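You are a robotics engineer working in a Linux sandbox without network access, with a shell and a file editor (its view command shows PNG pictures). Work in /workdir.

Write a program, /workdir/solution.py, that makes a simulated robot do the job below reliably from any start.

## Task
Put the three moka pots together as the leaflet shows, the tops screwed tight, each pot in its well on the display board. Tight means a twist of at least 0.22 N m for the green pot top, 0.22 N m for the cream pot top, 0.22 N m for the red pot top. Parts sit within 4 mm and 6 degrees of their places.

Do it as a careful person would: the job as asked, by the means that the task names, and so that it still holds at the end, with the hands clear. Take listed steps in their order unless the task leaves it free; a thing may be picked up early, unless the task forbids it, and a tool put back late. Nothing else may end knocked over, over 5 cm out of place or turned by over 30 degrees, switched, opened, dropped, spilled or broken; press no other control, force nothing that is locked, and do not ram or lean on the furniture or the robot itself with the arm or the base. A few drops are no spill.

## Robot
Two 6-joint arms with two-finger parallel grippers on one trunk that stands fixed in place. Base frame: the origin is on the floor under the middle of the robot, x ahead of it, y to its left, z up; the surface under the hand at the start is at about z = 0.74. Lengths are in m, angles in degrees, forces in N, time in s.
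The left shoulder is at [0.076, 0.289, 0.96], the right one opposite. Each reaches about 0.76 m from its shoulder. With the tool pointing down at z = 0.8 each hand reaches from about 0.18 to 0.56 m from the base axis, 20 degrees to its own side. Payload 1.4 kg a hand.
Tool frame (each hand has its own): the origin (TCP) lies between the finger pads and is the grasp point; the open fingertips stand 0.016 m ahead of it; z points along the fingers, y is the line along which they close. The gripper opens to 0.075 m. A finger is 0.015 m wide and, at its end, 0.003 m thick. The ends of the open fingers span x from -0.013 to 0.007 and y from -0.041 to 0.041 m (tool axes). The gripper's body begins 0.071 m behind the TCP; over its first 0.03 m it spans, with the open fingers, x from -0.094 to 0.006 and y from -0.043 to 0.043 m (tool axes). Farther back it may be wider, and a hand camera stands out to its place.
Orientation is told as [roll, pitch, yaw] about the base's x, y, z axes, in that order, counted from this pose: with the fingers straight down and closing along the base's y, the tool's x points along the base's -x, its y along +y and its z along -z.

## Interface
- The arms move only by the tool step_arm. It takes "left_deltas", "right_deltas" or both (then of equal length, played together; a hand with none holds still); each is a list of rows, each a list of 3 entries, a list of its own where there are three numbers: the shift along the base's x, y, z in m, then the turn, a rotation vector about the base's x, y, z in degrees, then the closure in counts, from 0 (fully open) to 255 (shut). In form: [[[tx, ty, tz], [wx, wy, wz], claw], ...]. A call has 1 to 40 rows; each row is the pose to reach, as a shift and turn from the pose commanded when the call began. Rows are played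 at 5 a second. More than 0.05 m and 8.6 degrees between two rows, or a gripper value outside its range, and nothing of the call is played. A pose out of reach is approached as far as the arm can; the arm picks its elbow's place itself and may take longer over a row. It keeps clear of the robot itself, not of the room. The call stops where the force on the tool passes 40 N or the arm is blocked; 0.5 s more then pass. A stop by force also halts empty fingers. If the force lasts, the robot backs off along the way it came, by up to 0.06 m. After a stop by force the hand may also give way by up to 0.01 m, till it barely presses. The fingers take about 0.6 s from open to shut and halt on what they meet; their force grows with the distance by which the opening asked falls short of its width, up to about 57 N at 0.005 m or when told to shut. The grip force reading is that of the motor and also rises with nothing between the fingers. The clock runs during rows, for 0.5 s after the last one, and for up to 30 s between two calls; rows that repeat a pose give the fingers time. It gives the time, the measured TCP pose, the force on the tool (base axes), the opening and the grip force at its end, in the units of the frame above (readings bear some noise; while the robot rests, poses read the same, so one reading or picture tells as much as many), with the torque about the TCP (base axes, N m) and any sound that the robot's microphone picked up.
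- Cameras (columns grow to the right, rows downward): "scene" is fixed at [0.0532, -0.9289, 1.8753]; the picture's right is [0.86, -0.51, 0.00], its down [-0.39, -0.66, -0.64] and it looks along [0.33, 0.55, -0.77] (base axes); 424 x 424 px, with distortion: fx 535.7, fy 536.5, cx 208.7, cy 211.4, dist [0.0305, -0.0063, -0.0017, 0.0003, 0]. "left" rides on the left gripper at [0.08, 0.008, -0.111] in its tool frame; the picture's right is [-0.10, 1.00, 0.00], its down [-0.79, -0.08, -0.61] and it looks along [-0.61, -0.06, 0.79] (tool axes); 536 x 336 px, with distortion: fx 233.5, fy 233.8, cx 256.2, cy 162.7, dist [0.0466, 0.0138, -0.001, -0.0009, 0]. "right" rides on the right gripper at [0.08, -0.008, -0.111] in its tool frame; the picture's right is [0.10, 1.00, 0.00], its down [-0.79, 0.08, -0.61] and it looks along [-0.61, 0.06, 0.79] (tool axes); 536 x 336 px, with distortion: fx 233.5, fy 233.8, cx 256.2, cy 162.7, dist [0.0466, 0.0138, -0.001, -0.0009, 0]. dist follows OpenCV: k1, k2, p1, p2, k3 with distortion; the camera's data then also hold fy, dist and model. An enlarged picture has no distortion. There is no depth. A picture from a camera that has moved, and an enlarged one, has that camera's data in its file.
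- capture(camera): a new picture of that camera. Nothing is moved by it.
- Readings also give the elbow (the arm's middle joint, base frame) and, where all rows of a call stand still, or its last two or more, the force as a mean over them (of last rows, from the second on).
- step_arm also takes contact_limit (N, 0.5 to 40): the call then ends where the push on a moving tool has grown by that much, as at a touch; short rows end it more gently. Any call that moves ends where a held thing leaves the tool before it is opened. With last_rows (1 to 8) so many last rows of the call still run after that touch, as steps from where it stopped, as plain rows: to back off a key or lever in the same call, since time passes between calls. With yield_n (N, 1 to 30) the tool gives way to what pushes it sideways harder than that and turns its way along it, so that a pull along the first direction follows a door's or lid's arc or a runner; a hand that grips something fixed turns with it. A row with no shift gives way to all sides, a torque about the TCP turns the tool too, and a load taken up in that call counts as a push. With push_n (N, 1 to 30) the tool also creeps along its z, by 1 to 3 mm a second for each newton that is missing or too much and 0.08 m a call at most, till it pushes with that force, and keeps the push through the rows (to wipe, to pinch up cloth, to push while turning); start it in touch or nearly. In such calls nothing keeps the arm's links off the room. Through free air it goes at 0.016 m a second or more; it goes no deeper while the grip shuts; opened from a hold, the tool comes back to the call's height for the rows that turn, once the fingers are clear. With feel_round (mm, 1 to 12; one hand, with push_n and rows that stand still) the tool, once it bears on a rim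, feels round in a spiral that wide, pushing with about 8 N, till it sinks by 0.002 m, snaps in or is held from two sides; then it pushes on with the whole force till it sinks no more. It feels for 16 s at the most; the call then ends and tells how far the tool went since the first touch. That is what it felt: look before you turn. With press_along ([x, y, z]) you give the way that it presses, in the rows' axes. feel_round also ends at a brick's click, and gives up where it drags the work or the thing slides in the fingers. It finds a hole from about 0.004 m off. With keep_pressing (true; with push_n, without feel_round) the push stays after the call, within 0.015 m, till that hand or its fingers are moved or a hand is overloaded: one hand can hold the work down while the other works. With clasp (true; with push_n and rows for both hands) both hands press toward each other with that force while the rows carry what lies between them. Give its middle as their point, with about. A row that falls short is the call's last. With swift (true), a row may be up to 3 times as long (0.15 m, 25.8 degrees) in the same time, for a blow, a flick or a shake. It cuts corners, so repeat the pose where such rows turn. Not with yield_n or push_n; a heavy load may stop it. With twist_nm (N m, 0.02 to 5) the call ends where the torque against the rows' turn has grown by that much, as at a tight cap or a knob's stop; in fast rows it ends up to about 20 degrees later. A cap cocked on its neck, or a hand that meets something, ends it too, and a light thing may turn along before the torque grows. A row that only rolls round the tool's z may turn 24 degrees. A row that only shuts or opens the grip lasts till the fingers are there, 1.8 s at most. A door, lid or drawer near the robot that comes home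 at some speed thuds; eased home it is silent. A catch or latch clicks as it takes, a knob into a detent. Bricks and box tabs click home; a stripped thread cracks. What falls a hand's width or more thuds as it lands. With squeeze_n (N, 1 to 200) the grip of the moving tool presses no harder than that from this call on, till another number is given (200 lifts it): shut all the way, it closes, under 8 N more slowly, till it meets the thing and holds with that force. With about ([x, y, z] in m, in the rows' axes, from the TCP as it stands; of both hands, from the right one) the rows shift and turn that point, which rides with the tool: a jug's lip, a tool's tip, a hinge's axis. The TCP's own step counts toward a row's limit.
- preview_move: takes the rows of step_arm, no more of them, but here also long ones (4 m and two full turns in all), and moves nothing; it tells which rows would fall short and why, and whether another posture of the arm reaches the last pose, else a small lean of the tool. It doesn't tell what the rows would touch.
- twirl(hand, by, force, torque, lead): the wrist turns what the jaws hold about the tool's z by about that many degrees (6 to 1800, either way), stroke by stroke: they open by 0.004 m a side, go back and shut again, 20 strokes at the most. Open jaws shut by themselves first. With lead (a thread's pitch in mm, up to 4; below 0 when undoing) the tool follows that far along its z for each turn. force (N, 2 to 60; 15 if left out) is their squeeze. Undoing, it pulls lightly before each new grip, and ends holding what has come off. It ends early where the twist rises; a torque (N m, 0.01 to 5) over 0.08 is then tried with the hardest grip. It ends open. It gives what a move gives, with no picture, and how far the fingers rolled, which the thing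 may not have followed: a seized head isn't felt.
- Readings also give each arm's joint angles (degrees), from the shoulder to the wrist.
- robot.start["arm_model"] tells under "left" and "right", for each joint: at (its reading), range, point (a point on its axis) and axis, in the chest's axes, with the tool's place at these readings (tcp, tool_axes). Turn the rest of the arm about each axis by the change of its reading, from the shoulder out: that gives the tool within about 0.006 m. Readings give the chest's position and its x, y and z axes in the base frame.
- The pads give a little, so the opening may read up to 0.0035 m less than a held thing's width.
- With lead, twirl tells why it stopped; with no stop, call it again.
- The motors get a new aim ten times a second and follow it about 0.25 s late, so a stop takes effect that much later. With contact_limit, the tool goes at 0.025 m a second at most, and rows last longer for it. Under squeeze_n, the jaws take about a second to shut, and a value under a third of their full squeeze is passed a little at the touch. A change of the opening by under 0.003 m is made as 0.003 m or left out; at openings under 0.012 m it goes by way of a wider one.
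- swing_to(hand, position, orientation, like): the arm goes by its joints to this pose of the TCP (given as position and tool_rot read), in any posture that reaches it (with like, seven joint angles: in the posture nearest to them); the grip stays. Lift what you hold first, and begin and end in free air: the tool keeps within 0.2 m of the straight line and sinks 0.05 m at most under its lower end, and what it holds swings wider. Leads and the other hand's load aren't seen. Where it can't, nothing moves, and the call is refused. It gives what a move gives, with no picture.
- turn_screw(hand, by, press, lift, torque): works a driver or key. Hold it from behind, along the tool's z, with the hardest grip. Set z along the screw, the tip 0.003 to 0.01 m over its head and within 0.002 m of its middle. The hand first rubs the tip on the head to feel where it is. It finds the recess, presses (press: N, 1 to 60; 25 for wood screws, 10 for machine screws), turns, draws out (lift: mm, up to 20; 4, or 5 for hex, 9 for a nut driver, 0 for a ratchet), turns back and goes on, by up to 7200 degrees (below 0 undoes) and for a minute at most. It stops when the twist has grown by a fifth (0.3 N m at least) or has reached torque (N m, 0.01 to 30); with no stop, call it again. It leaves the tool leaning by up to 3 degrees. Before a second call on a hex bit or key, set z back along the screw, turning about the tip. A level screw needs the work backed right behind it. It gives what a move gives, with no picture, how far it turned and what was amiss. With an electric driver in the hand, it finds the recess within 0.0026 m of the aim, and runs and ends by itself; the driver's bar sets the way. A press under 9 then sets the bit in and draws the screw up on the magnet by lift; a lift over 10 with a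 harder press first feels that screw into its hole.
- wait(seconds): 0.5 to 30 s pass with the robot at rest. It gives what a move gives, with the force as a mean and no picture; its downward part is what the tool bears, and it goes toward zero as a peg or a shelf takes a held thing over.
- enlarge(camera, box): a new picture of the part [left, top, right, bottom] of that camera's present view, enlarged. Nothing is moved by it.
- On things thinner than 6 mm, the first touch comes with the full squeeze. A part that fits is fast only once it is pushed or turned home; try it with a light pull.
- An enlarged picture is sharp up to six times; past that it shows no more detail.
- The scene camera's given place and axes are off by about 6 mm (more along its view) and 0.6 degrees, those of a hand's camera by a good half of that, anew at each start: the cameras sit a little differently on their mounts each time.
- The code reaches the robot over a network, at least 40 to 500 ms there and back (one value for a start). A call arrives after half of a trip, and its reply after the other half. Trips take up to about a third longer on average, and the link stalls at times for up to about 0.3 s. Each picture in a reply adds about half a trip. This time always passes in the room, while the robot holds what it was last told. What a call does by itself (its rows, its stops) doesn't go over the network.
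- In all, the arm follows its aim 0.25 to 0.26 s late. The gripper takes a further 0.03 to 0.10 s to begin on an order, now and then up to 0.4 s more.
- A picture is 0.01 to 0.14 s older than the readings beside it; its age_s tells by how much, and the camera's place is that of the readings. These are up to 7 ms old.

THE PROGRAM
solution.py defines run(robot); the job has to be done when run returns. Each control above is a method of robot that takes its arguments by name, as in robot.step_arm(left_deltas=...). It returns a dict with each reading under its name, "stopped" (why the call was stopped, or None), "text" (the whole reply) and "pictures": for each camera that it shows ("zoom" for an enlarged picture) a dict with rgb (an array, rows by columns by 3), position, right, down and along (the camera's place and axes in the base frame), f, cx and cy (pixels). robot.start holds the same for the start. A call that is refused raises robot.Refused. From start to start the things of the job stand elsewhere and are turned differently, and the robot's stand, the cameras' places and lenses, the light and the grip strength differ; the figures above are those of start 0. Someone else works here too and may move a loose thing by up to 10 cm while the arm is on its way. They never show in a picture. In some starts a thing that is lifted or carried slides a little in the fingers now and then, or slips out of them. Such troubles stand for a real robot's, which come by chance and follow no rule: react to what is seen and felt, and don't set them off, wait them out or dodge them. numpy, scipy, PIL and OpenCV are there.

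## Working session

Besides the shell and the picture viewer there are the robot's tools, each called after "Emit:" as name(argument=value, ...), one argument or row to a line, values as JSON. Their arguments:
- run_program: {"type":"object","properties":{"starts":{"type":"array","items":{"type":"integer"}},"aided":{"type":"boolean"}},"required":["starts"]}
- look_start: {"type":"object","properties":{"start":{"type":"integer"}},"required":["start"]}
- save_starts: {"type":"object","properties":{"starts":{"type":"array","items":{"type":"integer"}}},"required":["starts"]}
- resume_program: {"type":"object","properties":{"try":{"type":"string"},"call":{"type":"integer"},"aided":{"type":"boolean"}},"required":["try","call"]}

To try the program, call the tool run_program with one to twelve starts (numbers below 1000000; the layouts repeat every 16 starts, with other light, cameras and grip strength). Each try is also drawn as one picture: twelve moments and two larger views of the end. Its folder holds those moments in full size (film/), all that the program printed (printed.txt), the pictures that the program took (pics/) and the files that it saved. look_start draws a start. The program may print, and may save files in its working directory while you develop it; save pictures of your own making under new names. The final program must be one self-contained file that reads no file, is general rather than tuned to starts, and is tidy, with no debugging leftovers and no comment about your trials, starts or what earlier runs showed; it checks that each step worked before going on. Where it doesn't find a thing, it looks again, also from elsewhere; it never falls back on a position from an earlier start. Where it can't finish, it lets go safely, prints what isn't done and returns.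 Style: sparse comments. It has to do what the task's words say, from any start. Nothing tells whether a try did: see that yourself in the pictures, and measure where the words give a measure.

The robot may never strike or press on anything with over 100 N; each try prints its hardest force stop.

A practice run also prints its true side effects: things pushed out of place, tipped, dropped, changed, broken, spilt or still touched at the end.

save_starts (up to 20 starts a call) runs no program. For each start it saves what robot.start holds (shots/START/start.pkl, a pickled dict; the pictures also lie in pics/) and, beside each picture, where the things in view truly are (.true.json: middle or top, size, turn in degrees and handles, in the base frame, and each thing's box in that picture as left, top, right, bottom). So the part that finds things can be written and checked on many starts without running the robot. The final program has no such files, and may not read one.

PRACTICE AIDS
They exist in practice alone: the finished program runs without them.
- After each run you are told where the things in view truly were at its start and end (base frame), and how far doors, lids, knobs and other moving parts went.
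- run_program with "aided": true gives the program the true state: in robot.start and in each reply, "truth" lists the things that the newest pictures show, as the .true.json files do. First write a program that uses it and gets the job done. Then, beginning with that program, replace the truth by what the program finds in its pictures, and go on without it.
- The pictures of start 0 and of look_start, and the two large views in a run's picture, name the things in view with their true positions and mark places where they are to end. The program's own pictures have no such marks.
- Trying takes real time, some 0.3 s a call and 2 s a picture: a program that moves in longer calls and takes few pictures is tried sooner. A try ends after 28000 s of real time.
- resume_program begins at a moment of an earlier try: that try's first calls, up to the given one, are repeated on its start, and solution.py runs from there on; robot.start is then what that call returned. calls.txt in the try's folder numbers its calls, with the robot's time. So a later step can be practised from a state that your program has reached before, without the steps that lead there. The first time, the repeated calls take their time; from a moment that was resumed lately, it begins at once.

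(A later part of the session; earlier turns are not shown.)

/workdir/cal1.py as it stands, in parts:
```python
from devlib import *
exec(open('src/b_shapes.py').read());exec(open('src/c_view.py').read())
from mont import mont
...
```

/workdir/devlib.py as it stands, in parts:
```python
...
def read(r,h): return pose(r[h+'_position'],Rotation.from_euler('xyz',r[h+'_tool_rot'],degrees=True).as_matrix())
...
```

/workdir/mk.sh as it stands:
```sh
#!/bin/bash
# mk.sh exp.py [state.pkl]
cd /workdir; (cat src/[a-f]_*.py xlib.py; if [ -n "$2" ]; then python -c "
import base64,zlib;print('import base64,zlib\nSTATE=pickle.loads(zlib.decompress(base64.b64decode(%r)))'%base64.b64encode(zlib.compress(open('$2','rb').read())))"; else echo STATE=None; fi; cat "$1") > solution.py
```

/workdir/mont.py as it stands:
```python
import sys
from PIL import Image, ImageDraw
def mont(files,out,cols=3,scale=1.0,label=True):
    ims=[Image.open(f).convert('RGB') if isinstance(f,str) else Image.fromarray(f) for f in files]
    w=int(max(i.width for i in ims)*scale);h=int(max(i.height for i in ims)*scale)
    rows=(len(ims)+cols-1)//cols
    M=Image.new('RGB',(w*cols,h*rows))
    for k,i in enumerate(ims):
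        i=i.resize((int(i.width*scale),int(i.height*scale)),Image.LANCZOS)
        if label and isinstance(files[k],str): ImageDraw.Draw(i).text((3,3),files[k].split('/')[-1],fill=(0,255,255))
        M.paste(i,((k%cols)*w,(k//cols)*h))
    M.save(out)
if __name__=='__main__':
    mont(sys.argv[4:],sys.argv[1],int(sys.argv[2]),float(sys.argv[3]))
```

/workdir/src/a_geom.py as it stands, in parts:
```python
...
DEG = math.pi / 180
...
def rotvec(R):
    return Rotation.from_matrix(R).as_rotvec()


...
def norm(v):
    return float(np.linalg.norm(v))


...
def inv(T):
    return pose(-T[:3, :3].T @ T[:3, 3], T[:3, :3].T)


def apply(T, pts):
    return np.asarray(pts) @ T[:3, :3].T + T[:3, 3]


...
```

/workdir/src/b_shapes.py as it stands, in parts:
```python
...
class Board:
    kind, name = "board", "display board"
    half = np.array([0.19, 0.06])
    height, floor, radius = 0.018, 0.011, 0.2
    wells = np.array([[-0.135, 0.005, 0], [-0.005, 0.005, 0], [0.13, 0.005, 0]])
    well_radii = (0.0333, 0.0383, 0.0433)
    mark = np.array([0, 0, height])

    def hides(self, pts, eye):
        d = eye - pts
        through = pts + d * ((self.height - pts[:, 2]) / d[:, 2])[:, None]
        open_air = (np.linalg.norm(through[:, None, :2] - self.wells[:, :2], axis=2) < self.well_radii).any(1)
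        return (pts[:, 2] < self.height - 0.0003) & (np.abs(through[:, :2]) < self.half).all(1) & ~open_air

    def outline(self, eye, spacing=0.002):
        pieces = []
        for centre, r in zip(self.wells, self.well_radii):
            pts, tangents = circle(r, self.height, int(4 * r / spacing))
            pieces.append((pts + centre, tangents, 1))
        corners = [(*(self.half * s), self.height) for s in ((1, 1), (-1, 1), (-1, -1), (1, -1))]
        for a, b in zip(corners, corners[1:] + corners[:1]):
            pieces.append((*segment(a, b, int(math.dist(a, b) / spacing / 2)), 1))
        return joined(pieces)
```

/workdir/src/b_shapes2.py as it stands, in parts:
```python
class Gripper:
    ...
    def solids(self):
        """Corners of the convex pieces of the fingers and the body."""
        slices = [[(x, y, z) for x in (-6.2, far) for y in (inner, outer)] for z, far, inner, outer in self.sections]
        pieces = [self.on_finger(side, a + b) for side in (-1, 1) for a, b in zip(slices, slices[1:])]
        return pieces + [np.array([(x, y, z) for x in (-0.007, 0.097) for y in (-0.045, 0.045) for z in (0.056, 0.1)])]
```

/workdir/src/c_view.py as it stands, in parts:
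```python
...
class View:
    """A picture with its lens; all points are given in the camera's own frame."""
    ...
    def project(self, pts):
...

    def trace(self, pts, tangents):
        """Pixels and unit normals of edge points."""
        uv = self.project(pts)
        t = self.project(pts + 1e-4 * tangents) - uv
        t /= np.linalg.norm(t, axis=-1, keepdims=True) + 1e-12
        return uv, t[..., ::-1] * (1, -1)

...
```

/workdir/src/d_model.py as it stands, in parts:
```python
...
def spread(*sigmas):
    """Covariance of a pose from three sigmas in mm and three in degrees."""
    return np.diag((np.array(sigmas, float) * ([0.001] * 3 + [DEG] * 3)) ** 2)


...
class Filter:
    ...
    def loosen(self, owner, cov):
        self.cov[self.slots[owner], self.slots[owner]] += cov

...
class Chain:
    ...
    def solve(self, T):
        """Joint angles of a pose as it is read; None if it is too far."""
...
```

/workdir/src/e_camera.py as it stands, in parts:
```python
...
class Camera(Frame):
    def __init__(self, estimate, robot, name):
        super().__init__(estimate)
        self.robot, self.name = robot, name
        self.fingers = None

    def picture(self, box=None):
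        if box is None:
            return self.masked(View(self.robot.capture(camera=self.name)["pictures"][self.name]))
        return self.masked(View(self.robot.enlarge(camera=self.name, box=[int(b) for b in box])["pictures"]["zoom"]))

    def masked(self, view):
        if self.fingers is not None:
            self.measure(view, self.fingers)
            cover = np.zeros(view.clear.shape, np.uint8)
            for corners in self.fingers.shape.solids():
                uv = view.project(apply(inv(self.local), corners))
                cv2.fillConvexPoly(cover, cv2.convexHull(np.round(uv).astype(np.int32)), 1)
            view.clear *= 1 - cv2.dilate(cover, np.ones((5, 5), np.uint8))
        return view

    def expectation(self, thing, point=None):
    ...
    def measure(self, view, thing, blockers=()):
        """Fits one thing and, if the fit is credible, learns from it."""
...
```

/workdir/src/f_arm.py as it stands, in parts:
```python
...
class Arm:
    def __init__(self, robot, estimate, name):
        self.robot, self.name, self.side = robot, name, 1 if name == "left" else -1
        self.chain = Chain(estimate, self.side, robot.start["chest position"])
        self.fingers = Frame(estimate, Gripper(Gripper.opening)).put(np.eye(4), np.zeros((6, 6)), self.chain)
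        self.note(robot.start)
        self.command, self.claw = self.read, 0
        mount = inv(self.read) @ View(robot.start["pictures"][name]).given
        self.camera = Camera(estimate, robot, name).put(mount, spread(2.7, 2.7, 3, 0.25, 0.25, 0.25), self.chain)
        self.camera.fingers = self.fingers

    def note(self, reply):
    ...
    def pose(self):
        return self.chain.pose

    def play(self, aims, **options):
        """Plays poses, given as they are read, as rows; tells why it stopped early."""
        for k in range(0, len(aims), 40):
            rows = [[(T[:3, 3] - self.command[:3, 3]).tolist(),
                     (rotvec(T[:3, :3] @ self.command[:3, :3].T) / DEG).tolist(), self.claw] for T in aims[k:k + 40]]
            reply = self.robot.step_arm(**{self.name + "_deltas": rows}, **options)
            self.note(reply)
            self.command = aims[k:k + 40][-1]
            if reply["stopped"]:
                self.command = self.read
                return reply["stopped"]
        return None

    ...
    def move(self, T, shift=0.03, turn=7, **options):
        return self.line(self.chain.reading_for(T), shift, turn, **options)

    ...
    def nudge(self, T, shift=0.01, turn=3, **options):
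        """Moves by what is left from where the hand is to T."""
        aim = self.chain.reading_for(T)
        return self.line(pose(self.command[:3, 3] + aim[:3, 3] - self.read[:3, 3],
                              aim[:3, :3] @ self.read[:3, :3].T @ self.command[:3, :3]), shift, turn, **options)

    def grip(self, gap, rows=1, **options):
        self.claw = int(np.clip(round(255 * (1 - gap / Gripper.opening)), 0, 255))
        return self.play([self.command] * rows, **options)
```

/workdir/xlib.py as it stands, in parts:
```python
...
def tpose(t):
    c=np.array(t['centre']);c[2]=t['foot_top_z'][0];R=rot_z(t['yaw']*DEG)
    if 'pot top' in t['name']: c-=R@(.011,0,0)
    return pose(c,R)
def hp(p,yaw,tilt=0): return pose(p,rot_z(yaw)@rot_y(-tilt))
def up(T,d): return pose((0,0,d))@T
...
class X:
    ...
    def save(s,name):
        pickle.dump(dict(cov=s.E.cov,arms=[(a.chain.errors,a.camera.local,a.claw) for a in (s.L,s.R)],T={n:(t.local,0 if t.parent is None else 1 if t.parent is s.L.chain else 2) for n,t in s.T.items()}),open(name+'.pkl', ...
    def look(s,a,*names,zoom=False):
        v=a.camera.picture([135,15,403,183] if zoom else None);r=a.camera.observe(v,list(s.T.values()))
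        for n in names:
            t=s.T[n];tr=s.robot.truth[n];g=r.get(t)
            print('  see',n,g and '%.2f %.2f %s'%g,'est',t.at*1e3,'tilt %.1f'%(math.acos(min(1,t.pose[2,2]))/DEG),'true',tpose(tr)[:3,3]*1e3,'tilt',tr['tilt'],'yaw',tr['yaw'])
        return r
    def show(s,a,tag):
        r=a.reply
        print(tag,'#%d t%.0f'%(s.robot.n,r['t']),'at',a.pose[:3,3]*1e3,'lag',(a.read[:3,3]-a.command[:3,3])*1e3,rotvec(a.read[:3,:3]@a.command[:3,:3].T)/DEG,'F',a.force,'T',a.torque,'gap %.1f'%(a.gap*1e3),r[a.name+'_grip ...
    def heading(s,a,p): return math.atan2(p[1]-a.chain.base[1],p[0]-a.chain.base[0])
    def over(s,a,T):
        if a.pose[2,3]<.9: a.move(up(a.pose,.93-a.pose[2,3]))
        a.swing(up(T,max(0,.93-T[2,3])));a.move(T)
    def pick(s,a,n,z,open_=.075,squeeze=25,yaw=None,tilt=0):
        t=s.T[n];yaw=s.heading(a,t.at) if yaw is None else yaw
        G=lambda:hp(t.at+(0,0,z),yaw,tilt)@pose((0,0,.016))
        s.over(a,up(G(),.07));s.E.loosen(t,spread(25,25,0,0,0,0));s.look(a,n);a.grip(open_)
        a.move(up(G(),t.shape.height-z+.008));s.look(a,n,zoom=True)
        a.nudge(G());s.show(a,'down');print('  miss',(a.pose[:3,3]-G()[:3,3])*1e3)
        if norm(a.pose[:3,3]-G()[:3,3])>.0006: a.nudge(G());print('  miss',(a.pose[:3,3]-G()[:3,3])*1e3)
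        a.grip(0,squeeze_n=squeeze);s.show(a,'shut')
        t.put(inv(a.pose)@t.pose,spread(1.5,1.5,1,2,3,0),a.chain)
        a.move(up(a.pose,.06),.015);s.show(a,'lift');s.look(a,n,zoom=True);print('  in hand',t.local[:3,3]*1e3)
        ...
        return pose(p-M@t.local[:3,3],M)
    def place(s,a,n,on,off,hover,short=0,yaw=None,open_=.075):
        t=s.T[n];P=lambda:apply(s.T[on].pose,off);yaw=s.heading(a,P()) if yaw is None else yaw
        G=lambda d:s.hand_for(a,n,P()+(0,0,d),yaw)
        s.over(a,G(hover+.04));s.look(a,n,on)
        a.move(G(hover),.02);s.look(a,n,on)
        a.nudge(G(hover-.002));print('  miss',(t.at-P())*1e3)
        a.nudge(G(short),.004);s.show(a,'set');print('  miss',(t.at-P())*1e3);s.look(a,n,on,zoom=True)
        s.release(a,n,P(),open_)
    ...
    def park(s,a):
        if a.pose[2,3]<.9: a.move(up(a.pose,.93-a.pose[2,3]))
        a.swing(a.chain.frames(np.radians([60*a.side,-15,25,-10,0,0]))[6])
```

```bash
cd /workdir && cat > exp1.py <<'E'
def run(robot):
    x=X(robot);L,R=x.L,x.R
    x.look(L);x.look(R);x.park(R)
    for i,tilt in ((1,0),(2,20*DEG)):
        s=SIZES[i];b=x.T[s+' boiler'];h=b.shape.height
        x.pick(L,s+' boiler',h-.009,tilt=tilt)
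        x.place(L,s+' boiler','display board',Board.wells[i]+(0,0,Board.floor),.016,tilt=tilt)
        f=x.T[s+' funnel']
        x.pick(L,s+' funnel',f.shape.height-.005,tilt=tilt,squeeze=15)
        x.place(L,s+' funnel',s+' boiler',(0,0,h+.0012-f.shape.height),f.shape.height+.006,short=.005,tilt=tilt)
    x.park(L);x.save('s1')
    for i in (1,2):
        s=SIZES[i];f=x.T[s+' funnel']
        x.pick(R,s+' plate',.002,squeeze=15)
        x.place(R,s+' plate',s+' funnel',(0,0,f.shape.height-.0026),.012,short=.001)
    x.save('s2')
E
python - <<'E'
s=open('/workdir/xlib.py').read()
s=s.replace("short=0,yaw=None,open_=.075):","short=0,yaw=None,open_=.075,tilt=0):")
open('/workdir/xlib.py','w').write(s)
E
./mk.sh exp1.py
```

```text
(no output)
```

Emit:
run_program(
  starts=[7],
  aided=true,
)

```text
start 7: the program crashed; ended at 29 s after 28 calls; force stops 0; side effects: none; picture: runs/008_start7/film.png
truly, at the start (base frame, m): beech display board middle [0.275, -0.072, 0.749], turned -94.0 degrees; small boiler middle [0.43, 0.15, 0.766], turned -70.0 degrees; small coffee funnel middle [0.479, -0.171, 0.768], turned -99.0 degrees; small filter plate middle [0.431, -0.001, 0.762], turned -99.0 degrees; green pot lid middle [0.257, -0.494, 0.754], turned 106.0 degrees; medium boiler middle [0.344, 0.286, 0.77], turned 150.0 degrees; medium coffee funnel middle [0.536, 0.084, 0.766], turned 102.0 degrees; medium filter plate middle [0.418, -0.08, 0.762], turned -99.0 degrees; cream pot lid middle [0.301, 0.397, 0.754], turned 118.0 degrees; large boiler middle [0.473, 0.315, 0.774], turned 108.0 degrees; large coffee funnel middle [0.541, 0.167, 0.77], turned -164.0 degrees; large filter plate middle [0.406, -0.159, 0.762], turned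 -99.0 degrees; red pot lid middle [0.441, 0.436, 0.754], turned 72.0 degrees; green pot top middle [0.394, -0.516, 0.773], turned -111.0 degrees; cream pot top middle [0.308, -0.375, 0.777], turned -180.0 degrees; red pot top middle [0.465, -0.3, 0.781], turned -1.0 degrees
truly, at the end (base frame, m): beech display board middle [0.275, -0.072, 0.749], turned -94.0 degrees; small boiler middle [0.43, 0.15, 0.766], turned -70.0 degrees; small coffee funnel middle [0.479, -0.171, 0.768], turned -99.0 degrees; small filter plate middle [0.431, -0.001, 0.762], turned -99.0 degrees; green pot lid middle [0.257, -0.494, 0.754], turned 106.0 degrees; medium boiler middle [0.281, -0.067, 0.782], turned 94.0 degrees; medium coffee funnel middle [0.536, 0.084, 0.766], turned 102.0 degrees; medium filter plate middle [0.418, -0.08, 0.762], turned -99.0 degrees; cream pot lid middle [0.301, 0.397, 0.754], turned 118.0 degrees; large boiler middle [0.473, 0.315, 0.774], turned 108.0 degrees; large coffee funnel middle [0.541, 0.167, 0.77], turned -164.0 degrees; large filter plate middle [0.406, -0.159, 0.762], turned -99.0 degrees; red pot lid middle [0.441, 0.436, 0.754], turned 72.0 degrees; green pot top middle [0.394, -0.516, 0.773], turned -111.0 degrees; cream pot top middle [0.308, -0.375, 0.777], turned -180.0 degrees; red pot top middle [0.465, -0.3, 0.781], turned -1.0 degrees
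.1] T [-0.01 -0.02  0.  ] gap 53.2 23.8 
  see medium boiler 0.93 0.84 True est [344.27 285.3  798.53] tilt 0.1 true [344. 285. 798.] tilt 0 yaw 150.0
  in hand [ -0.26   0.19 -65.9 ]
  see medium boiler 0.65 0.80 True est [279.98 -69.56 805.8 ] tilt 0.2 true [280. -69. 806.] tilt 0 yaw 94.0
  see display board 0.98 0.36 True est [275.62 -72.44 740.1 ] tilt 0.0 true [275. -72. 740.] tilt 0 yaw -94.0
  see medium boiler 0.69 0.80 True est [281.22 -70.31 768.54] tilt 0.4 true [280. -69. 768.] tilt 0 yaw 94.0
  see display board 0.94 0.39 True est [275.62 -72.42 740.11] tilt 0.0 true [275. -72. 740.] tilt 0 yaw -94.0
  miss [ 0.43  0.51 13.24]
set #23 t25 at [280.84 -67.75 818.28] lag [ 0.43 -1.09  1.45] [ 0.07 -0.35  0.24] F [-0.1  0.2  1. ] T [0.02 0.02 0.  ] gap 53.2 24.2 
  miss [-0.07  0.34  1.15]
  see medium boiler 0.81 0.85 True est [281.32 -67.2  752.31] tilt 0.2 true [282. -67. 753.] tilt 0 yaw 94.0
  see display board 1.00 0.23 True est [275.44 -72.39 740.14] tilt 0.0 true [275. -72. 740.] tilt 0 yaw -94.0
open #25 t26 at [281.45 -67.33 817.74] lag [ 0.63 -0.89  0.95] [-0.02 -0.18  0.04] F [ 0.6 -0.4  2.1] T [ 0.06 -0.05  0.02] gap 74.9 0.0 
  see medium boiler 0.79 0.96 True est [281.27 -66.75 751.81] tilt 0.2 true [281. -67. 752.] tilt 0 yaw 94.0
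Traceback (most recent call last):
  File "solution.py", line 791, in run
    x.pick(L,s+' funnel',f.shape.height-.005,tilt=tilt,squeeze=15)
    ~~~~~~^^^^^^^^^^^^^^^^^^^^^^^^^^^^^^^^^^^^^^^^^^^^^^^^^^^^^^^^
  File "solution.py", line 757, in pick
    s.over(a,up(G(),.07));s.E.loosen(t,spread(25,25,0,0,0,0));s.look(a,n);a.grip(open_)
    ~~~~~~^^^^^^^^^^^^^^^
  File "solution.py", line 753, in over
    a.swing(up(T,max(0,.93-T[2,3])));a.move(T)
    ~~~~~~~^^^^^^^^^^^^^^^^^^^^^^^^^
  File "solution.py", line 689, in swing
    q0, q1, n = self.chain.solve(self.command), self.chain.solve(self.chain.reading_for(T)), 1
                                                ~~~~~~~~~~~~~~~~^^^^^^^^^^^^^^^^^^^^^^^^^^^
  File "solution.py", line 452, in solve
    w = apply(T, self.wrist) - self.base
        ~~~~~^^^^^^^^^^^^^^^
  File "solution.py", line 58, in apply
    return np.asarray(pts) @ T[:3, :3].T + T[:3, 3]
                             ~^^^^^^^^
TypeError: 'NoneType' object is not subscriptable
```

```bash
cd /workdir && sed -i 's/height, floor, radius = 0.018, 0.011, 0.2/height, floor, radius = 0.018, 0.012, 0.2/' src/b_shapes.py && sed -i "s/f.shape.height-.005,tilt=tilt/f.shape.height-.005,tilt=22*DEG/" exp1.py && ./mk.sh exp1.py
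```

```text
(no output)
```

Emit:
run_program(
  starts=[7],
  aided=true,
)

```text
start 7: the program crashed; ended at 74 s after 62 calls; force stops 0; side effects: none; picture: runs/009_start7/film.png
truly, at the start (base frame, m): beech display board middle [0.275, -0.072, 0.749], turned -94.0 degrees; small boiler middle [0.43, 0.15, 0.766], turned -70.0 degrees; small coffee funnel middle [0.479, -0.171, 0.768], turned -99.0 degrees; small filter plate middle [0.431, -0.001, 0.762], turned -99.0 degrees; green pot lid middle [0.257, -0.494, 0.754], turned 106.0 degrees; medium boiler middle [0.344, 0.286, 0.77], turned 150.0 degrees; medium coffee funnel middle [0.536, 0.084, 0.766], turned 102.0 degrees; medium filter plate middle [0.418, -0.08, 0.762], turned -99.0 degrees; cream pot lid middle [0.301, 0.397, 0.754], turned 118.0 degrees; large boiler middle [0.473, 0.315, 0.774], turned 108.0 degrees; large coffee funnel middle [0.541, 0.167, 0.77], turned -164.0 degrees; large filter plate middle [0.406, -0.159, 0.762], turned -99.0 degrees; red pot lid middle [0.441, 0.436, 0.754], turned 72.0 degrees; green pot top middle [0.394, -0.516, 0.773], turned -111.0 degrees; cream pot top middle [0.308, -0.375, 0.777], turned -180.0 degrees; red pot top middle [0.465, -0.3, 0.781], turned -1.0 degrees
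truly, at the end (base frame, m): beech display board middle [0.275, -0.072, 0.749], turned -94.0 degrees; small boiler middle [0.43, 0.15, 0.766], turned -70.0 degrees; small coffee funnel middle [0.479, -0.171, 0.768], turned -99.0 degrees; small filter plate middle [0.431, -0.001, 0.762], turned -99.0 degrees; green pot lid middle [0.257, -0.494, 0.754], turned 106.0 degrees; medium boiler middle [0.282, -0.067, 0.782], turned 93.0 degrees; medium coffee funnel middle [0.282, -0.066, 0.787], turned 68.0 degrees; medium filter plate middle [0.418, -0.08, 0.762], turned -99.0 degrees; cream pot lid middle [0.301, 0.397, 0.754], turned 118.0 degrees; large boiler middle [0.419, 0.298, 0.774], turned 108.0 degrees; large coffee funnel middle [0.541, 0.167, 0.77], turned -164.0 degrees; large filter plate middle [0.406, -0.159, 0.762], turned -99.0 degrees; red pot lid middle [0.441, 0.436, 0.754], turned 72.0 degrees; green pot top middle [0.394, -0.516, 0.773], turned -111.0 degrees; cream pot top middle [0.308, -0.375, 0.777], turned -180.0 degrees; red pot top middle [0.465, -0.3, 0.781], turned -1.0 degrees
funnel 0.81 0.79 True est [282.16 -67.48 767.85] tilt 1.1 true [281. -66. 766.] tilt 3 yaw 68.0
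  see medium boiler 0.70 0.56 True est [282.18 -67.71 751.78] tilt 0.1 true [282. -67. 752.] tilt 0 yaw 93.0
open #47 t53 at [278.63 -61.84 827.91] lag [-0.42  0.25  1.51] [ 0.08 -0.05  0.03] F [-0.5 -0.1  2.1] T [ 0.05  0.01 -0.02] gap 74.9 0.0 
  see medium funnel 0.77 0.91 True est [282.65 -67.21 761.74] tilt 0.5 true [282. -66. 761.] tilt 0 yaw 68.0
  see large boiler 0.77 0.93 True est [471.46 315.38 739.8 ] tilt 0.0 true [473. 315. 740.] tilt 0 yaw 108.0
  see large boiler 0.03 0.96 False est [471.39 315.   739.78] tilt 0.0 true [419. 298. 740.] tilt 0 yaw 108.0
down #57 t65 at [465.84 314.78 813.04] lag [-0.67  0.18  1.38] [0.03 0.16 0.17] F [-1.  -0.5  1.9] T [0.01 0.1  0.05] gap 74.9 0.1 
  miss [-0.07 -0.03 -0.77]
  miss [-0.08 -0.13 -1.55]
shut #59 t70 at [466.02 314.68 812.57] lag [-0.58  0.06  0.12] [0.01 0.14 0.16] F [ 0.7 -0.3  0.7] T [-0.01 -0.01 -0.01] gap 0.0 11.1 
lift #60 t72 at [465.45 314.24 870.04] lag [-0.6  -0.44 -2.55] [ 0.    0.12 -0.1 ] F [ 0.  -0.1 -2.5] T [-0.02 -0.05  0.01] gap 0.0 10.8 
  see large boiler 0.04 0.78 False est [470.59 314.5  797.22] tilt 0.2 true [419. 298. 740.] tilt 0 yaw 108.0
  in hand [-19.87   0.16 -70.23]
Traceback (most recent call last):
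  File "solution.py", line 789, in run
    x.place(L,s+' boiler','display board',Board.wells[i]+(0,0,Board.floor),.016,tilt=tilt)
    ~~~~~~~^^^^^^^^^^^^^^^^^^^^^^^^^^^^^^^^^^^^^^^^^^^^^^^^^^^^^^^^^^^^^^^^^^^^^^^^^^^^^^^
  File "solution.py", line 771, in place
    s.over(a,G(hover+.04));s.look(a,n,on)
    ~~~~~~^^^^^^^^^^^^^^^^
  File "solution.py", line 753, in over
    a.swing(up(T,max(0,.93-T[2,3])));a.move(T)
    ~~~~~~~^^^^^^^^^^^^^^^^^^^^^^^^^
  File "solution.py", line 689, in swing
    q0, q1, n = self.chain.solve(self.command), self.chain.solve(self.chain.reading_for(T)), 1
                                                ~~~~~~~~~~~~~~~~^^^^^^^^^^^^^^^^^^^^^^^^^^^
  File "solution.py", line 452, in solve
    w = apply(T, self.wrist) - self.base
        ~~~~~^^^^^^^^^^^^^^^
  File "solution.py", line 58, in apply
    return np.asarray(pts) @ T[:3, :3].T + T[:3, 3]
                             ~^^^^^^^^
TypeError: 'NoneType' object is not subscriptable
```

```bash
cd /workdir && cat runs/009_start7/printed.txt | head -42 | cut -c1-210; cat runs/009_start7/calls.txt | sed -n 1,30p | cut -c1-150
```

```text
  see medium boiler 0.65 1.00 True est [344.41 285.75 739.99] tilt 0.0 true [344. 286. 740.] tilt 0 yaw 150.0
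  see medium boiler 0.92 1.00 True est [344.32 285.63 739.98] tilt 0.0 true [344. 286. 740.] tilt 0 yaw 150.0
down #11 t12 at [344.24 285.72 807.45] lag [-0.25  0.47  1.55] [ 0.08 -0.    0.19] F [0.1 0.5 2.8] T [0.06 0.03 0.09] gap 74.9 0.0 
  miss [-0.08  0.09  0.47]
shut #12 t14 at [344.65 285.13 806.66] lag [ 0.15 -0.13  0.75] [ 0.17 -0.11 -0.01] F [-0.7 -0.6  1.3] T [ 0.07 -0.02  0.  ] gap 53.2 24.4 
lift #13 t16 at [345.   285.14 864.49] lag [ 0.34 -0.01 -2.17] [0.   0.01 0.1 ] F [ 2.1 -0.8 -4.2] T [ 0.01 -0.02 -0.02] gap 53.2 24.3 
  see medium boiler 0.92 0.85 True est [344.97 285.28 797.89] tilt 0.1 true [345. 285. 797.] tilt 0 yaw 150.0
  in hand [ -0.18  -0.09 -66.32]
  see medium boiler 0.65 0.80 True est [277.28 -71.22 807.79] tilt 0.3 true [277. -71. 807.] tilt 0 yaw 94.0
  see display board 0.95 0.37 True est [275.69 -72.36 740.09] tilt 0.0 true [275. -72. 740.] tilt 0 yaw -94.0
  see medium boiler 0.68 0.80 True est [280.63 -69.55 768.64] tilt 0.4 true [280. -70. 768.] tilt 0 yaw 94.0
  see display board 0.92 0.39 True est [275.71 -72.35 740.12] tilt 0.0 true [275. -72. 740.] tilt 0 yaw -94.0
  miss [ 1.02  0.61 14.37]
set #22 t26 at [281.33 -68.09 818.84] lag [ 1.08 -0.94  0.9 ] [-0.28 -0.51 -0.02] F [-1.1  0.2  0.6] T [0.03 0.   0.03] gap 53.2 24.4 
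  miss [ 0.54 -0.37  0.28]
  see medium boiler 0.81 0.85 True est [281.99 -67.93 752.2 ] tilt 0.2 true [282. -68. 752.] tilt 0 yaw 94.0
  see display board 1.01 0.23 True est [275.57 -72.38 740.15] tilt 0.0 true [275. -72. 740.] tilt 0 yaw -94.0
open #24 t27 at [281.53 -68.05 818.19] lag [ 0.88 -1.14  0.5 ] [ 0.02 -0.23 -0.12] F [-3.6  6.4 -0.3] T [-0.01  0.01  0.02] gap 74.9 0.0 
  see medium boiler 0.77 1.00 True est [281.78 -67.72 752.17] tilt 0.1 true [282. -68. 752.] tilt 0 yaw 94.0
  see medium funnel 0.76 1.00 True est [536.36  83.79 740.01] tilt 0.0 true [536.  84. 740.] tilt 0 yaw 102.0
  see medium funnel 0.79 1.00 True est [536.07  83.7  739.97] tilt 0.0 true [536.  84. 740.] tilt 0 yaw 102.0
down #34 t37 at [530.58  86.44 802.33] lag [0.01 0.28 1.77] [ 0.29  0.03 -0.27] F [-0.8  0.2  1.5] T [0.02 0.06 0.  ] gap 74.9 0.1 
  miss [-0.03  0.26  0.53]
shut #35 t40 at [530.39  86.64 801.03] lag [-0.19  0.48  0.47] [ 0.04  0.16 -0.08] F [ 0.9 -0.5  1.8] T [ 0.01  0.03 -0.02] gap 51.1 13.7 
lift #36 t41 at [529.27  86.59 857.59] lag [-1.15 -0.06 -3.45] [ 0.1  0.2 -0.1] F [ 1.  -0.4 -3.2] T [ 0.01 -0.07 -0.03] gap 51.1 14.2 
  see medium funnel 0.72 0.88 True est [534.87  83.9  796.27] tilt 0.3 true [535.  84. 795.] tilt 0 yaw 102.0
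  in hand [-16.41   0.22 -59.36]
  see medium funnel 0.75 0.86 True est [282.8  -67.93 860.38] tilt 0.4 true [282. -67. 860.] tilt 0 yaw 68.0
  see medium boiler 0.70 0.85 True est [282.07 -67.83 752.02] tilt 0.2 true [282. -68. 752.] tilt 0 yaw 94.0
  see medium funnel 0.76 0.85 True est [281.57 -66.8  820.67] tilt 0.4 true [281. -65. 820.] tilt 0 yaw 68.0
  see medium boiler 0.71 0.79 True est [281.99 -67.68 752.04] tilt 0.1 true [282. -68. 752.] tilt 0 yaw 94.0
  miss [ 0.02 -0.3  55.43]
set #45 t52 at [279.1  -62.5  829.51] lag [ 0.08 -0.25  2.81] [-0.01 -0.09  0.03] F [-0.2  0.7  6.3] T [-0.01  0.    0.05] gap 51.1 14.3 
  miss [ 0.5  -0.65  6.88]
  see medium funnel 0.81 0.79 True est [282.16 -67.48 767.85] tilt 1.1 true [281. -66. 766.] tilt 3 yaw 68.0
  see medium boiler 0.70 0.56 True est [282.18 -67.71 751.78] tilt 0.1 true [282. -67. 752.] tilt 0 yaw 93.0
open #47 t53 at [278.63 -61.84 827.91] lag [-0.42  0.25  1.51] [ 0.08 -0.05  0.03] F [-0.5 -0.1  2.1] T [ 0.05  0.01 -0.02] gap 74.9 0.0 
  see medium funnel 0.77 0.91 True est [282.65 -67.21 761.74] tilt 0.5 true [282. -66. 761.] tilt 0 yaw 68.0
  see large boiler 0.77 0.93 True est [471.46 315.38 739.8 ] tilt 0.0 true [473. 315. 740.] tilt 0 yaw 108.0
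  see large boiler 0.03 0.96 False est [471.39 315.   739.78] tilt 0.0 true [419. 298. 740.] tilt 0 yaw 108.0
down #57 t65 at [465.84 314.78 813.04] lag [-0.67  0.18  1.38] [0.03 0.16 0.17] F [-1.  -0.5  1.9] T [0.01 0.1  0.05] gap 74.9 0.1 
  miss [-0.07 -0.03 -0.77]
1 0.1 s capture
2 0.2 s capture
3 2.1 s capture
4 6.1 s step_arm
5 7.3 s step_arm
6 8.3 s step_arm
7 8.3 s capture
8 9.8 s step_arm
9 10.9 s step_arm
10 11.0 s enlarge
11 12.1 s step_arm
12 14.3 s step_arm
13 15.9 s step_arm
14 16.0 s enlarge
15 17.5 s step_arm
16 20.3 s step_arm
17 21.3 s step_arm
18 21.4 s capture
19 23.0 s step_arm
20 23.1 s capture
21 24.1 s step_arm
22 25.5 s step_arm
23 25.6 s enlarge
24 26.8 s step_arm
25 28.0 s step_arm
26 28.1 s enlarge
27 29.5 s step_arm
28 31.7 s step_arm
29 32.7 s step_arm
30 32.8 s capture
```

```bash
cd /workdir && python - <<'E'
s=open('src/e_camera.py').read()
s=s.replace('''        self.fingers = None

    def picture(self, box=None):
        if box is None:
            return self.masked(View(self.robot.capture(camera=self.name)["pictures"][self.name]))
        return self.masked(View(self.robot.enlarge(camera=self.name, box=[int(b) for b in box])["pictures"]["zoom"]))

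    def masked(self, view):
        if self.fingers is not None:
            self.measure(view, self.fingers)
            cover = np.zeros(view.clear.shape, np.uint8)
            for corners in self.fingers.shape.solids():
                uv = view.project(apply(inv(self.local), corners))
                cv2.fillConvexPoly(cover, cv2.convexHull(np.round(uv).astype(np.int32)), 1)
            view.clear *= 1 - cv2.dilate(cover, np.ones((5, 5), np.uint8))
        return view
''','''
    def picture(self, box=None):
        if box is None:
            return View(self.robot.capture(camera=self.name)["pictures"][self.name])
        return View(self.robot.enlarge(camera=self.name, box=[int(b) for b in box])["pictures"]["zoom"])
''')
open('src/e_camera.py','w').write(s)
s=open('src/f_arm.py').read()
s=s.replace('''        mount = inv(self.read) @ View(robot.start["pictures"][name]).given
        self.camera = Camera(estimate, robot, name).put(mount, spread(2.7, 2.7, 3, 0.25, 0.25, 0.25), self.chain)
        self.camera.fingers = self.fingers
''','''        self.mount = inv(self.read) @ View(robot.start["pictures"][name]).given
        self.camera = Camera(estimate, robot, name).put(self.mount, spread(2.7, 2.7, 3, 0.25, 0.25, 0.25), self.chain)
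''')
s=s.replace('''    def play(self, aims''','''    def picture(self, box=None):
        """A picture of the hand's camera, with the fingers measured and then masked."""
        view = self.camera.picture(box)
        self.read = view.given @ inv(self.mount)
        self.chain.set(self.chain.solve(self.read))
        self.camera.measure(view, self.fingers)
        view.cover([apply(inv(self.camera.local), corners) for corners in self.fingers.shape.solids()])
        return view

    def play(self, aims''')
open('src/f_arm.py','w').write(s)
s=open('src/c_view.py').read()
s=s.replace('''    def trace(self''','''    def cover(self, solids):
        mask = np.zeros(self.clear.shape, np.uint8)
        for corners in solids:
            cv2.fillConvexPoly(mask, cv2.convexHull(np.round(self.project(corners)).astype(np.int32)), 1)
        self.clear *= 1 - cv2.dilate(mask, np.ones((5, 5), np.uint8))

    def trace(self''')
open('src/c_view.py','w').write(s)
s=open('xlib.py').read()
s=s.replace("v=a.camera.picture([135,15,403,183] if zoom else None);r=","""v=a.picture([135,15,403,183] if zoom else None);s.moved=False
        for n,t in s.T.items():
            if t.parent is None and norm(t.at-tpose(s.robot.truth[n])[:3,3])>.02: print('MOVED',n);t.put(tpose(s.robot.truth[n]),spread(2,2,.3,.05,.05,0));s.moved=True
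        r=""")
s=s.replace("s.look(a,n,zoom=True)\n        a.nudge(G());","s.look(a,n,zoom=True)\n        if s.moved: return s.pick(a,n,z,open_,squeeze,yaw,tilt)\n        a.nudge(G());")
s=s.replace("s.E.loosen(t,spread(25,25,0,0,0,0));","").replace(".93",".91")
open('xlib.py','w').write(s)
E
sed -i "s/(2,20\*DEG)/(2,28*DEG)/; s/tilt=22\*DEG/tilt=28*DEG/" exp1.py; ./mk.sh exp1.py
```

```text
(no output)
```

Emit:
run_program(
  starts=[7],
  aided=true,
)

```text
start 7: the program ran to its end; ended at 163 s after 148 calls; force stops 0; side effects: none; picture: runs/010_start7/film.png
truly, at the start (base frame, m): beech display board middle [0.275, -0.072, 0.749], turned -94.0 degrees; small boiler middle [0.43, 0.15, 0.766], turned -70.0 degrees; small coffee funnel middle [0.479, -0.171, 0.768], turned -99.0 degrees; small filter plate middle [0.431, -0.001, 0.762], turned -99.0 degrees; green pot lid middle [0.257, -0.494, 0.754], turned 106.0 degrees; medium boiler middle [0.344, 0.286, 0.77], turned 150.0 degrees; medium coffee funnel middle [0.536, 0.084, 0.766], turned 102.0 degrees; medium filter plate middle [0.418, -0.08, 0.762], turned -99.0 degrees; cream pot lid middle [0.301, 0.397, 0.754], turned 118.0 degrees; large boiler middle [0.473, 0.315, 0.774], turned 108.0 degrees; large coffee funnel middle [0.541, 0.167, 0.77], turned -164.0 degrees; large filter plate middle [0.406, -0.159, 0.762], turned -99.0 degrees; red pot lid middle [0.441, 0.436, 0.754], turned 72.0 degrees; green pot top middle [0.394, -0.516, 0.773], turned -111.0 degrees; cream pot top middle [0.308, -0.375, 0.777], turned -180.0 degrees; red pot top middle [0.465, -0.3, 0.781], turned -1.0 degrees
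truly, at the end (base frame, m): beech display board middle [0.275, -0.072, 0.749], turned -94.0 degrees; small boiler middle [0.43, 0.15, 0.766], turned -70.0 degrees; small coffee funnel middle [0.479, -0.171, 0.768], turned -99.0 degrees; small filter plate middle [0.431, -0.001, 0.762], turned -99.0 degrees; green pot lid middle [0.257, -0.494, 0.754], turned 106.0 degrees; medium boiler middle [0.28, -0.067, 0.782], turned 93.0 degrees; medium coffee funnel middle [0.281, -0.067, 0.787], turned 70.0 degrees; medium filter plate middle [0.282, -0.068, 0.814], turned -87.0 degrees; cream pot lid middle [0.301, 0.397, 0.754], turned 118.0 degrees; large boiler middle [0.271, -0.203, 0.786], turned 37.0 degrees; large coffee funnel middle [0.271, -0.203, 0.791], turned 146.0 degrees; large filter plate middle [0.272, -0.203, 0.822], turned -99.0 degrees; red pot lid middle [0.441, 0.436, 0.754], turned 72.0 degrees; green pot top middle [0.394, -0.516, 0.773], turned -111.0 degrees; cream pot top middle [0.308, -0.375, 0.777], turned -180.0 degrees; red pot top middle [0.465, -0.3, 0.781], turned -1.0 degrees
iss [-0.6   0.45  1.19]
  see medium plate 0.85 0.90 True est [281.51 -67.52 812.08] tilt 0.2 true [280. -70. 814.] tilt 2 yaw -85.0
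  see medium funnel 0.00 0.00 False est [282.07 -67.75 761.86] tilt 0.4 true [282. -67. 761.] tilt 0 yaw 70.0
open #122 t140 at [281.55 -67.48 831.  ] lag [-0.54 -0.7   1.31] [0.01 0.02 0.29] F [ 0.8 -0.2  1.8] T [-0.02  0.05  0.06] gap 74.5 0.2 
  see medium plate 0.82 0.92 True est [282.52 -67.34 810.74] tilt 0.2 true [282. -68. 810.] tilt 0 yaw -87.0
  see large plate 0.81 1.00 True est [ 406.04 -158.69  758.11] tilt 0.0 true [ 406. -159.  758.] tilt 0 yaw -99.0
  see large plate 0.88 1.00 True est [ 405.95 -158.52  758.15] tilt 0.0 true [ 406. -159.  758.] tilt 0 yaw -99.0
down #132 t149 at [ 405.85 -158.02  775.67] lag [-0.27 -0.61  1.78] [-0.24  0.21 -0.07] F [-4.3 -3.3  1.5] T [-0.05  0.01 -0.03] gap 74.5 0.0 
  miss [-0.1   0.5  -0.48]
  miss [-0.1   0.49 -1.27]
shut #134 t151 at [ 406.83 -158.04  774.75] lag [ 0.62 -0.11  0.33] [ 0.16  0.03 -0.25] F [-4.1 -1.6  0.6] T [ 0.    0.   -0.02] gap 57.0 12.5 
lift #135 t153 at [ 405.89 -158.29  832.9 ] lag [-0.98 -0.23 -1.81] [-0.08  0.21  0.  ] F [ 0.5  0.6 -3.8] T [ 0.   -0.07 -0.03] gap 57.0 12.5 
  see large plate 0.87 0.85 True est [ 408.35 -157.09  814.48] tilt 1.5 true [ 406. -158.  816.] tilt 0 yaw -99.0
  in hand [  2.56   0.11 -18.39]
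  see large plate 0.83 0.88 True est [ 269.6  -201.84  871.2 ] tilt 0.2 true [ 267. -203.  872.] tilt 1 yaw -96.0
  see large funnel 0.62 0.44 True est [ 271.1  -202.79  761.86] tilt 0.2 true [ 271. -202.  761.] tilt 0 yaw 145.0
  see large plate 0.81 0.88 True est [ 270.46 -202.21  832.24] tilt 0.2 true [ 268. -202.  833.] tilt 1 yaw -96.0
  see large funnel 0.76 0.27 True est [ 271.12 -203.01  761.7 ] tilt 0.2 true [ 271. -202.  761.] tilt 0 yaw 145.0
  miss [0.34 0.44 9.63]
set #144 t160 at [ 268.66 -204.66  839.25] lag [-0.1  -0.01  0.84] [-0.21  0.15 -0.2 ] F [2.4 1.7 2.5] T [-0.04 -0.06 -0.03] gap 57.0 12.8 
  miss [-0.31 -0.43  1.16]
  see large plate 0.82 0.85 True est [ 270.97 -203.12  819.78] tilt 0.2 true [ 269. -204.  821.] tilt 2 yaw -96.0
  see large funnel 0.00 0.00 False est [ 270.99 -202.58  761.9 ] tilt 0.2 true [ 271. -202.  761.] tilt 0 yaw 145.0
open #146 t162 at [ 267.78 -204.25  838.79] lag [-0.5  -0.11  0.54] [ 0.11  0.18 -0.41] F [0.8 1.5 1.2] T [-0.02  0.06 -0.03] gap 74.9 0.0 
  see large plate 0.77 1.00 True est [ 271.97 -203.33  819.38] tilt 0.3 true [ 272. -203.  818.] tilt 0 yaw -99.0
SAVED s2 call 148
```

```bash
cd /workdir && sed -n 34,200p runs/010_start7/printed.txt | cut -c1-190 | head -56; ls runs/010_start7/pics | tail -30 | grep png | tr '\n' ' '
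```

```text
  miss [-0.33 -0.77 54.98]
set #47 t52 at [277.75 -60.66 828.81] lag [-0.41  0.38  3.93] [-0.26  0.16 -0.1 ] F [-2.7  3.2 11.7] T [0.09 0.01 0.  ] gap 51.4 13.8 
  miss [-0.03 -0.43  8.04]
  see medium funnel 0.87 0.78 True est [282.03 -67.41 769.52] tilt 0.2 true [281. -67. 770.] tilt 0 yaw 67.0
  see medium boiler 0.63 0.57 True est [281.64 -66.65 751.76] tilt 0.4 true [282. -67. 752.] tilt 0 yaw 94.0
open #49 t53 at [277.05 -60.33 824.47] lag [-1.21  0.78 -0.67] [ 0.27  0.44 -0.2 ] F [-2.9  4.2  0.9] T [ 0.01  0.04 -0.03] gap 74.9 0.0 
  see medium funnel 0.82 0.90 True est [281.9  -67.85 761.96] tilt 0.3 true [282. -67. 761.] tilt 0 yaw 70.0
  see large boiler 0.78 0.91 True est [472.25 314.96 739.76] tilt 0.0 true [473. 315. 740.] tilt 0 yaw 108.0
  see large boiler 0.85 0.94 True est [472.48 315.51 740.  ] tilt 0.0 true [473. 315. 740.] tilt 0 yaw 108.0
down #59 t63 at [464.46 315.59 812.15] lag [-1.    0.5   0.81] [-0.16 -0.22  0.12] F [-0.2 -0.7  1.5] T [0.03 0.05 0.08] gap 74.9 0.0 
  miss [-0.51  0.35 -0.98]
  miss [-0.22  0.35 -0.68]
shut #61 t65 at [466.15 314.88 813.28] lag [0.18 0.15 1.01] [-0.25 -0.07  0.12] F [-3.5 -0.9  0.1] T [-0.05 -0.06  0.  ] gap 60.5 25.0 
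lift #62 t67 at [462.74 315.34 870.38] lag [-3.48  0.44 -2.89] [-0.15  1.13 -0.09] F [ 5.1  0.8 -2. ] T [0.07 0.08 0.02] gap 60.5 24.9 
  see large boiler 0.78 0.85 True est [470.17 315.09 797.62] tilt 1.2 true [471. 315. 796.] tilt 1 yaw 106.0
  in hand [-26.     0.29 -68.5 ]
  see large boiler 0.68 0.83 True est [ 268.55 -197.34  808.21] tilt 1.1 true [ 269. -198.  808.] tilt 1 yaw 37.0
  see display board 1.02 0.09 False est [275.83 -71.59 740.4 ] tilt 0.0 true [275. -72. 740.] tilt 0 yaw -94.0
  see large boiler 0.72 0.83 True est [ 268.31 -197.47  768.22] tilt 1.1 true [ 269. -198.  768.] tilt 1 yaw 37.0
  see display board 0.96 0.16 False est [275.86 -71.61 740.41] tilt 0.0 true [275. -72. 740.] tilt 0 yaw -94.0
  miss [-0.17  0.17 11.64]
set #71 t77 at [ 267.67 -192.05  826.48] lag [-2.46  4.07 -1.29] [0.92 0.23 0.02] F [-0.3 -0.9  0.1] T [0.04 0.04 0.02] gap 60.5 25.3 
  miss [0.38 0.93 1.14]
  see large boiler 0.81 0.83 True est [ 271.6  -200.81  753.78] tilt 0.1 true [ 271. -202.  754.] tilt 0 yaw 37.0
  see display board 0.95 0.17 False est [275.86 -71.64 740.41] tilt 0.0 true [275. -72. 740.] tilt 0 yaw -94.0
open #73 t79 at [ 269.02 -194.88  827.56] lag [-1.06  1.27 -0.19] [ 0.26 -0.    0.02] F [-1.   0.9  0.7] T [ 0.1  -0.01  0.05] gap 74.5 0.1 
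  see large boiler 0.87 0.93 True est [ 271.36 -201.84  752.26] tilt 0.1 true [ 271. -202.  752.] tilt 0 yaw 37.0
  see large funnel 0.87 0.95 True est [540.56 166.28 739.98] tilt 0.0 true [541. 167. 740.] tilt 0 yaw -164.0
  see large funnel 0.88 1.00 True est [540.42 166.42 739.96] tilt 0.0 true [541. 167. 740.] tilt 0 yaw -164.0
down #83 t89 at [532.98 168.45 808.09] lag [-0.29 -0.3   1.64] [-0.02 -0.2  -0.23] F [-0.2 -0.1  2.2] T [0.06 0.08 0.02] gap 74.5 0.0 
  miss [-0.2   0.01 -0.99]
  miss [-0.2   0.01 -0.99]
shut #85 t92 at [532.99 168.25 808.19] lag [-0.5  -0.48  0.74] [-0.03 -0.02 -0.12] F [ 0.9 -0.8  1.8] T [0.03 0.08 0.05] gap 58.1 15.7 
lift #86 t93 at [533.16 168.28 866.05] lag [ 0.16  0.03 -2.16] [0.05 0.18 0.  ] F [ 6.8 -2.5 -2.1] T [ 0.03 -0.02  0.01] gap 58.1 15.8 
  see large funnel 0.82 0.88 True est [540.33 167.61 798.35] tilt 1.0 true [540. 167. 797.] tilt 1 yaw -164.0
  in hand [-25.27   1.13 -63.58]
  see large funnel 0.79 0.86 True est [ 270.76 -202.06  869.2 ] tilt 0.3 true [ 270. -201.  870.] tilt 0 yaw 144.0
  see large boiler 0.66 0.51 True est [ 271.21 -201.63  752.36] tilt 0.1 true [ 271. -202.  752.] tilt 0 yaw 37.0
  see large funnel 0.75 0.87 True est [ 269.91 -200.24  827.4 ] tilt 0.2 true [ 270. -200.  827.] tilt 0 yaw 144.0
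  see large boiler 0.70 0.81 True est [ 271.19 -201.63  752.31] tilt 0.1 true [ 271. -202.  752.] tilt 0 yaw 37.0
  miss [ 0.55 -0.63 64.4 ]
set #95 t105 at [ 268.67 -195.2   836.53] lag [-0.65  0.39  2.18] [ 0.11 -0.2  -0.05] F [ 0.6 -0.2  3.3] T [ 0.05  0.   -0.02] gap 58.1 15.9 
  miss [ 0.41 -0.45  6.89]
  see large funnel 0.91 0.79 True est [ 271.59 -201.88  768.88] tilt 0.1 true [ 272. -202.  769.] tilt 0 yaw 144.0
  see large boiler 0.62 0.56 True est [ 270.96 -201.5   752.24] tilt 0.2 true [ 271. -202.  752.] tilt 0 yaw 37.0
open #97 t107 at [ 268.96 -195.49  835.61] lag [-0.45  0.09  1.18] [ 0.11 -0.2  -0.05] F [-0.3 -0.9  0.8] T [ 0.04  0.02 -0.05] gap 74.9 0.1 
  see large funnel 0.88 0.90 True est [ 270.99 -202.39  762.01] tilt 0.2 true [ 271. -202.  761.] tilt 0 yaw 145.0
SAVED s1 call 101
  see medium plate 0.92 1.00 True est [418.63 -79.63 757.96] tilt 0.0 true [418. -80. 758.] tilt 0 yaw -99.0
  see medium plate 0.90 1.00 True est [418.68 -79.65 757.94] tilt 0.0 true [418. -80. 758.] tilt 0 yaw -99.0
down #108 t126 at [417.74 -80.4  776.38] lag [-0.62 -1.31  2.1 ] [-0.13  0.15 -0.13] F [-4.7 -3.6  0.6] T [-0.05  0.    0.  ] gap 74.9 0.0 
  miss [-0.94 -0.75  0.44]
  miss [-0.63 -0.58 -2.64]
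shut #110 t129 at [419.34 -78.62 774.81] lag [ 0.04 -0.26  0.96] [ 0.12 -0.18  0.06] F [6.1 2.8 1.5] T [-0.04  0.02  0.  ] gap 50.4 9.4 
lift #111 t131 at [418.16 -79.39 832.94] lag [-1.18 -0.75 -1.86] [-0.15  0.25 -0.  ] F [-1.1 -0.6 -2.6] T [ 0.04 -0.04  0.  ] gap 50.4 9.3 
  see medium plate 0.88 0.90 True est [418.11 -79.62 814.26] tilt 1.2 true [417. -82. 815.] tilt 0 yaw -99.0
116_zoom.png 122_right.png 126_zoom.png 132_zoom.png 136_right.png 138_right.png 142_zoom.png 145_zoom.png 149_right.png 153_zoom.png 158_zoom.png 163_right.png 165_right.png 168_zoom.png 172_zoom.png 
```

```bash
cd /workdir/runs/010_start7/pics && rm -f /workdir/tmp/a.png; python /workdir/mont.py /workdir/tmp/a.png 3 1 153_zoom.png 158_zoom.png 163_right.png 165_right.png 168_zoom.png 172_zoom.png
```

```text
(no output)
```

View /workdir/tmp/a.png

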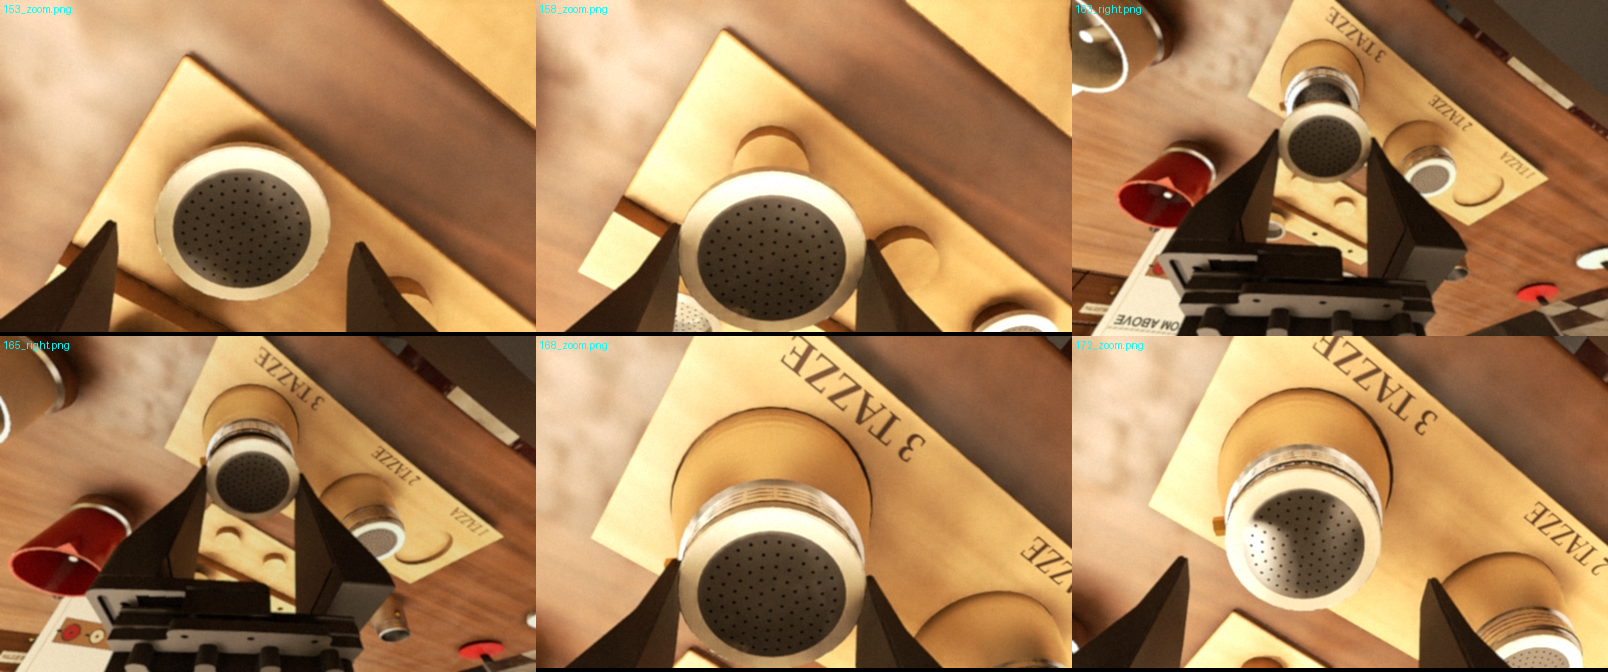

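```bash
cd /workdir && cat > exp2.py <<'E'
def run(robot):
    x=X(robot,STATE);L,R=x.L,x.R;a=R
    x.robot.capture(camera='scene')
    n='red top';t=x.T[n];H=t.shape.height;yaw=x.heading(a,t.at)
    G=lambda d:hp(t.at+(0,0,H-d),yaw)@pose((-.003,0,.016))
    x.over(a,G(-.05));x.look(a,n);a.grip(.045)
    a.move(G(-.008));x.look(a,n,zoom=True)
    a.nudge(G(.018));x.show(a,'in')
    a.grip(.075,4,squeeze_n=200);x.show(a,'opened');x.look(a,n,zoom=True)
    t.put(inv(a.pose)@t.pose,spread(1.5,1.5,1,2,3,0),a.chain)
    a.move(up(a.pose,.01),.005);x.show(a,'lift');x.look(a,n,zoom=True)
    a.move(up(a.pose,.02),.005);x.show(a,'lift');x.look(a,n,zoom=True);print(t.local[:3,3]*1e3,rotvec(t.local[:3,:3])/DEG)
    x.save('s3')
E
./mk.sh exp2.py runs/010_start7/s2.pkl
```

```text
(no output)
```

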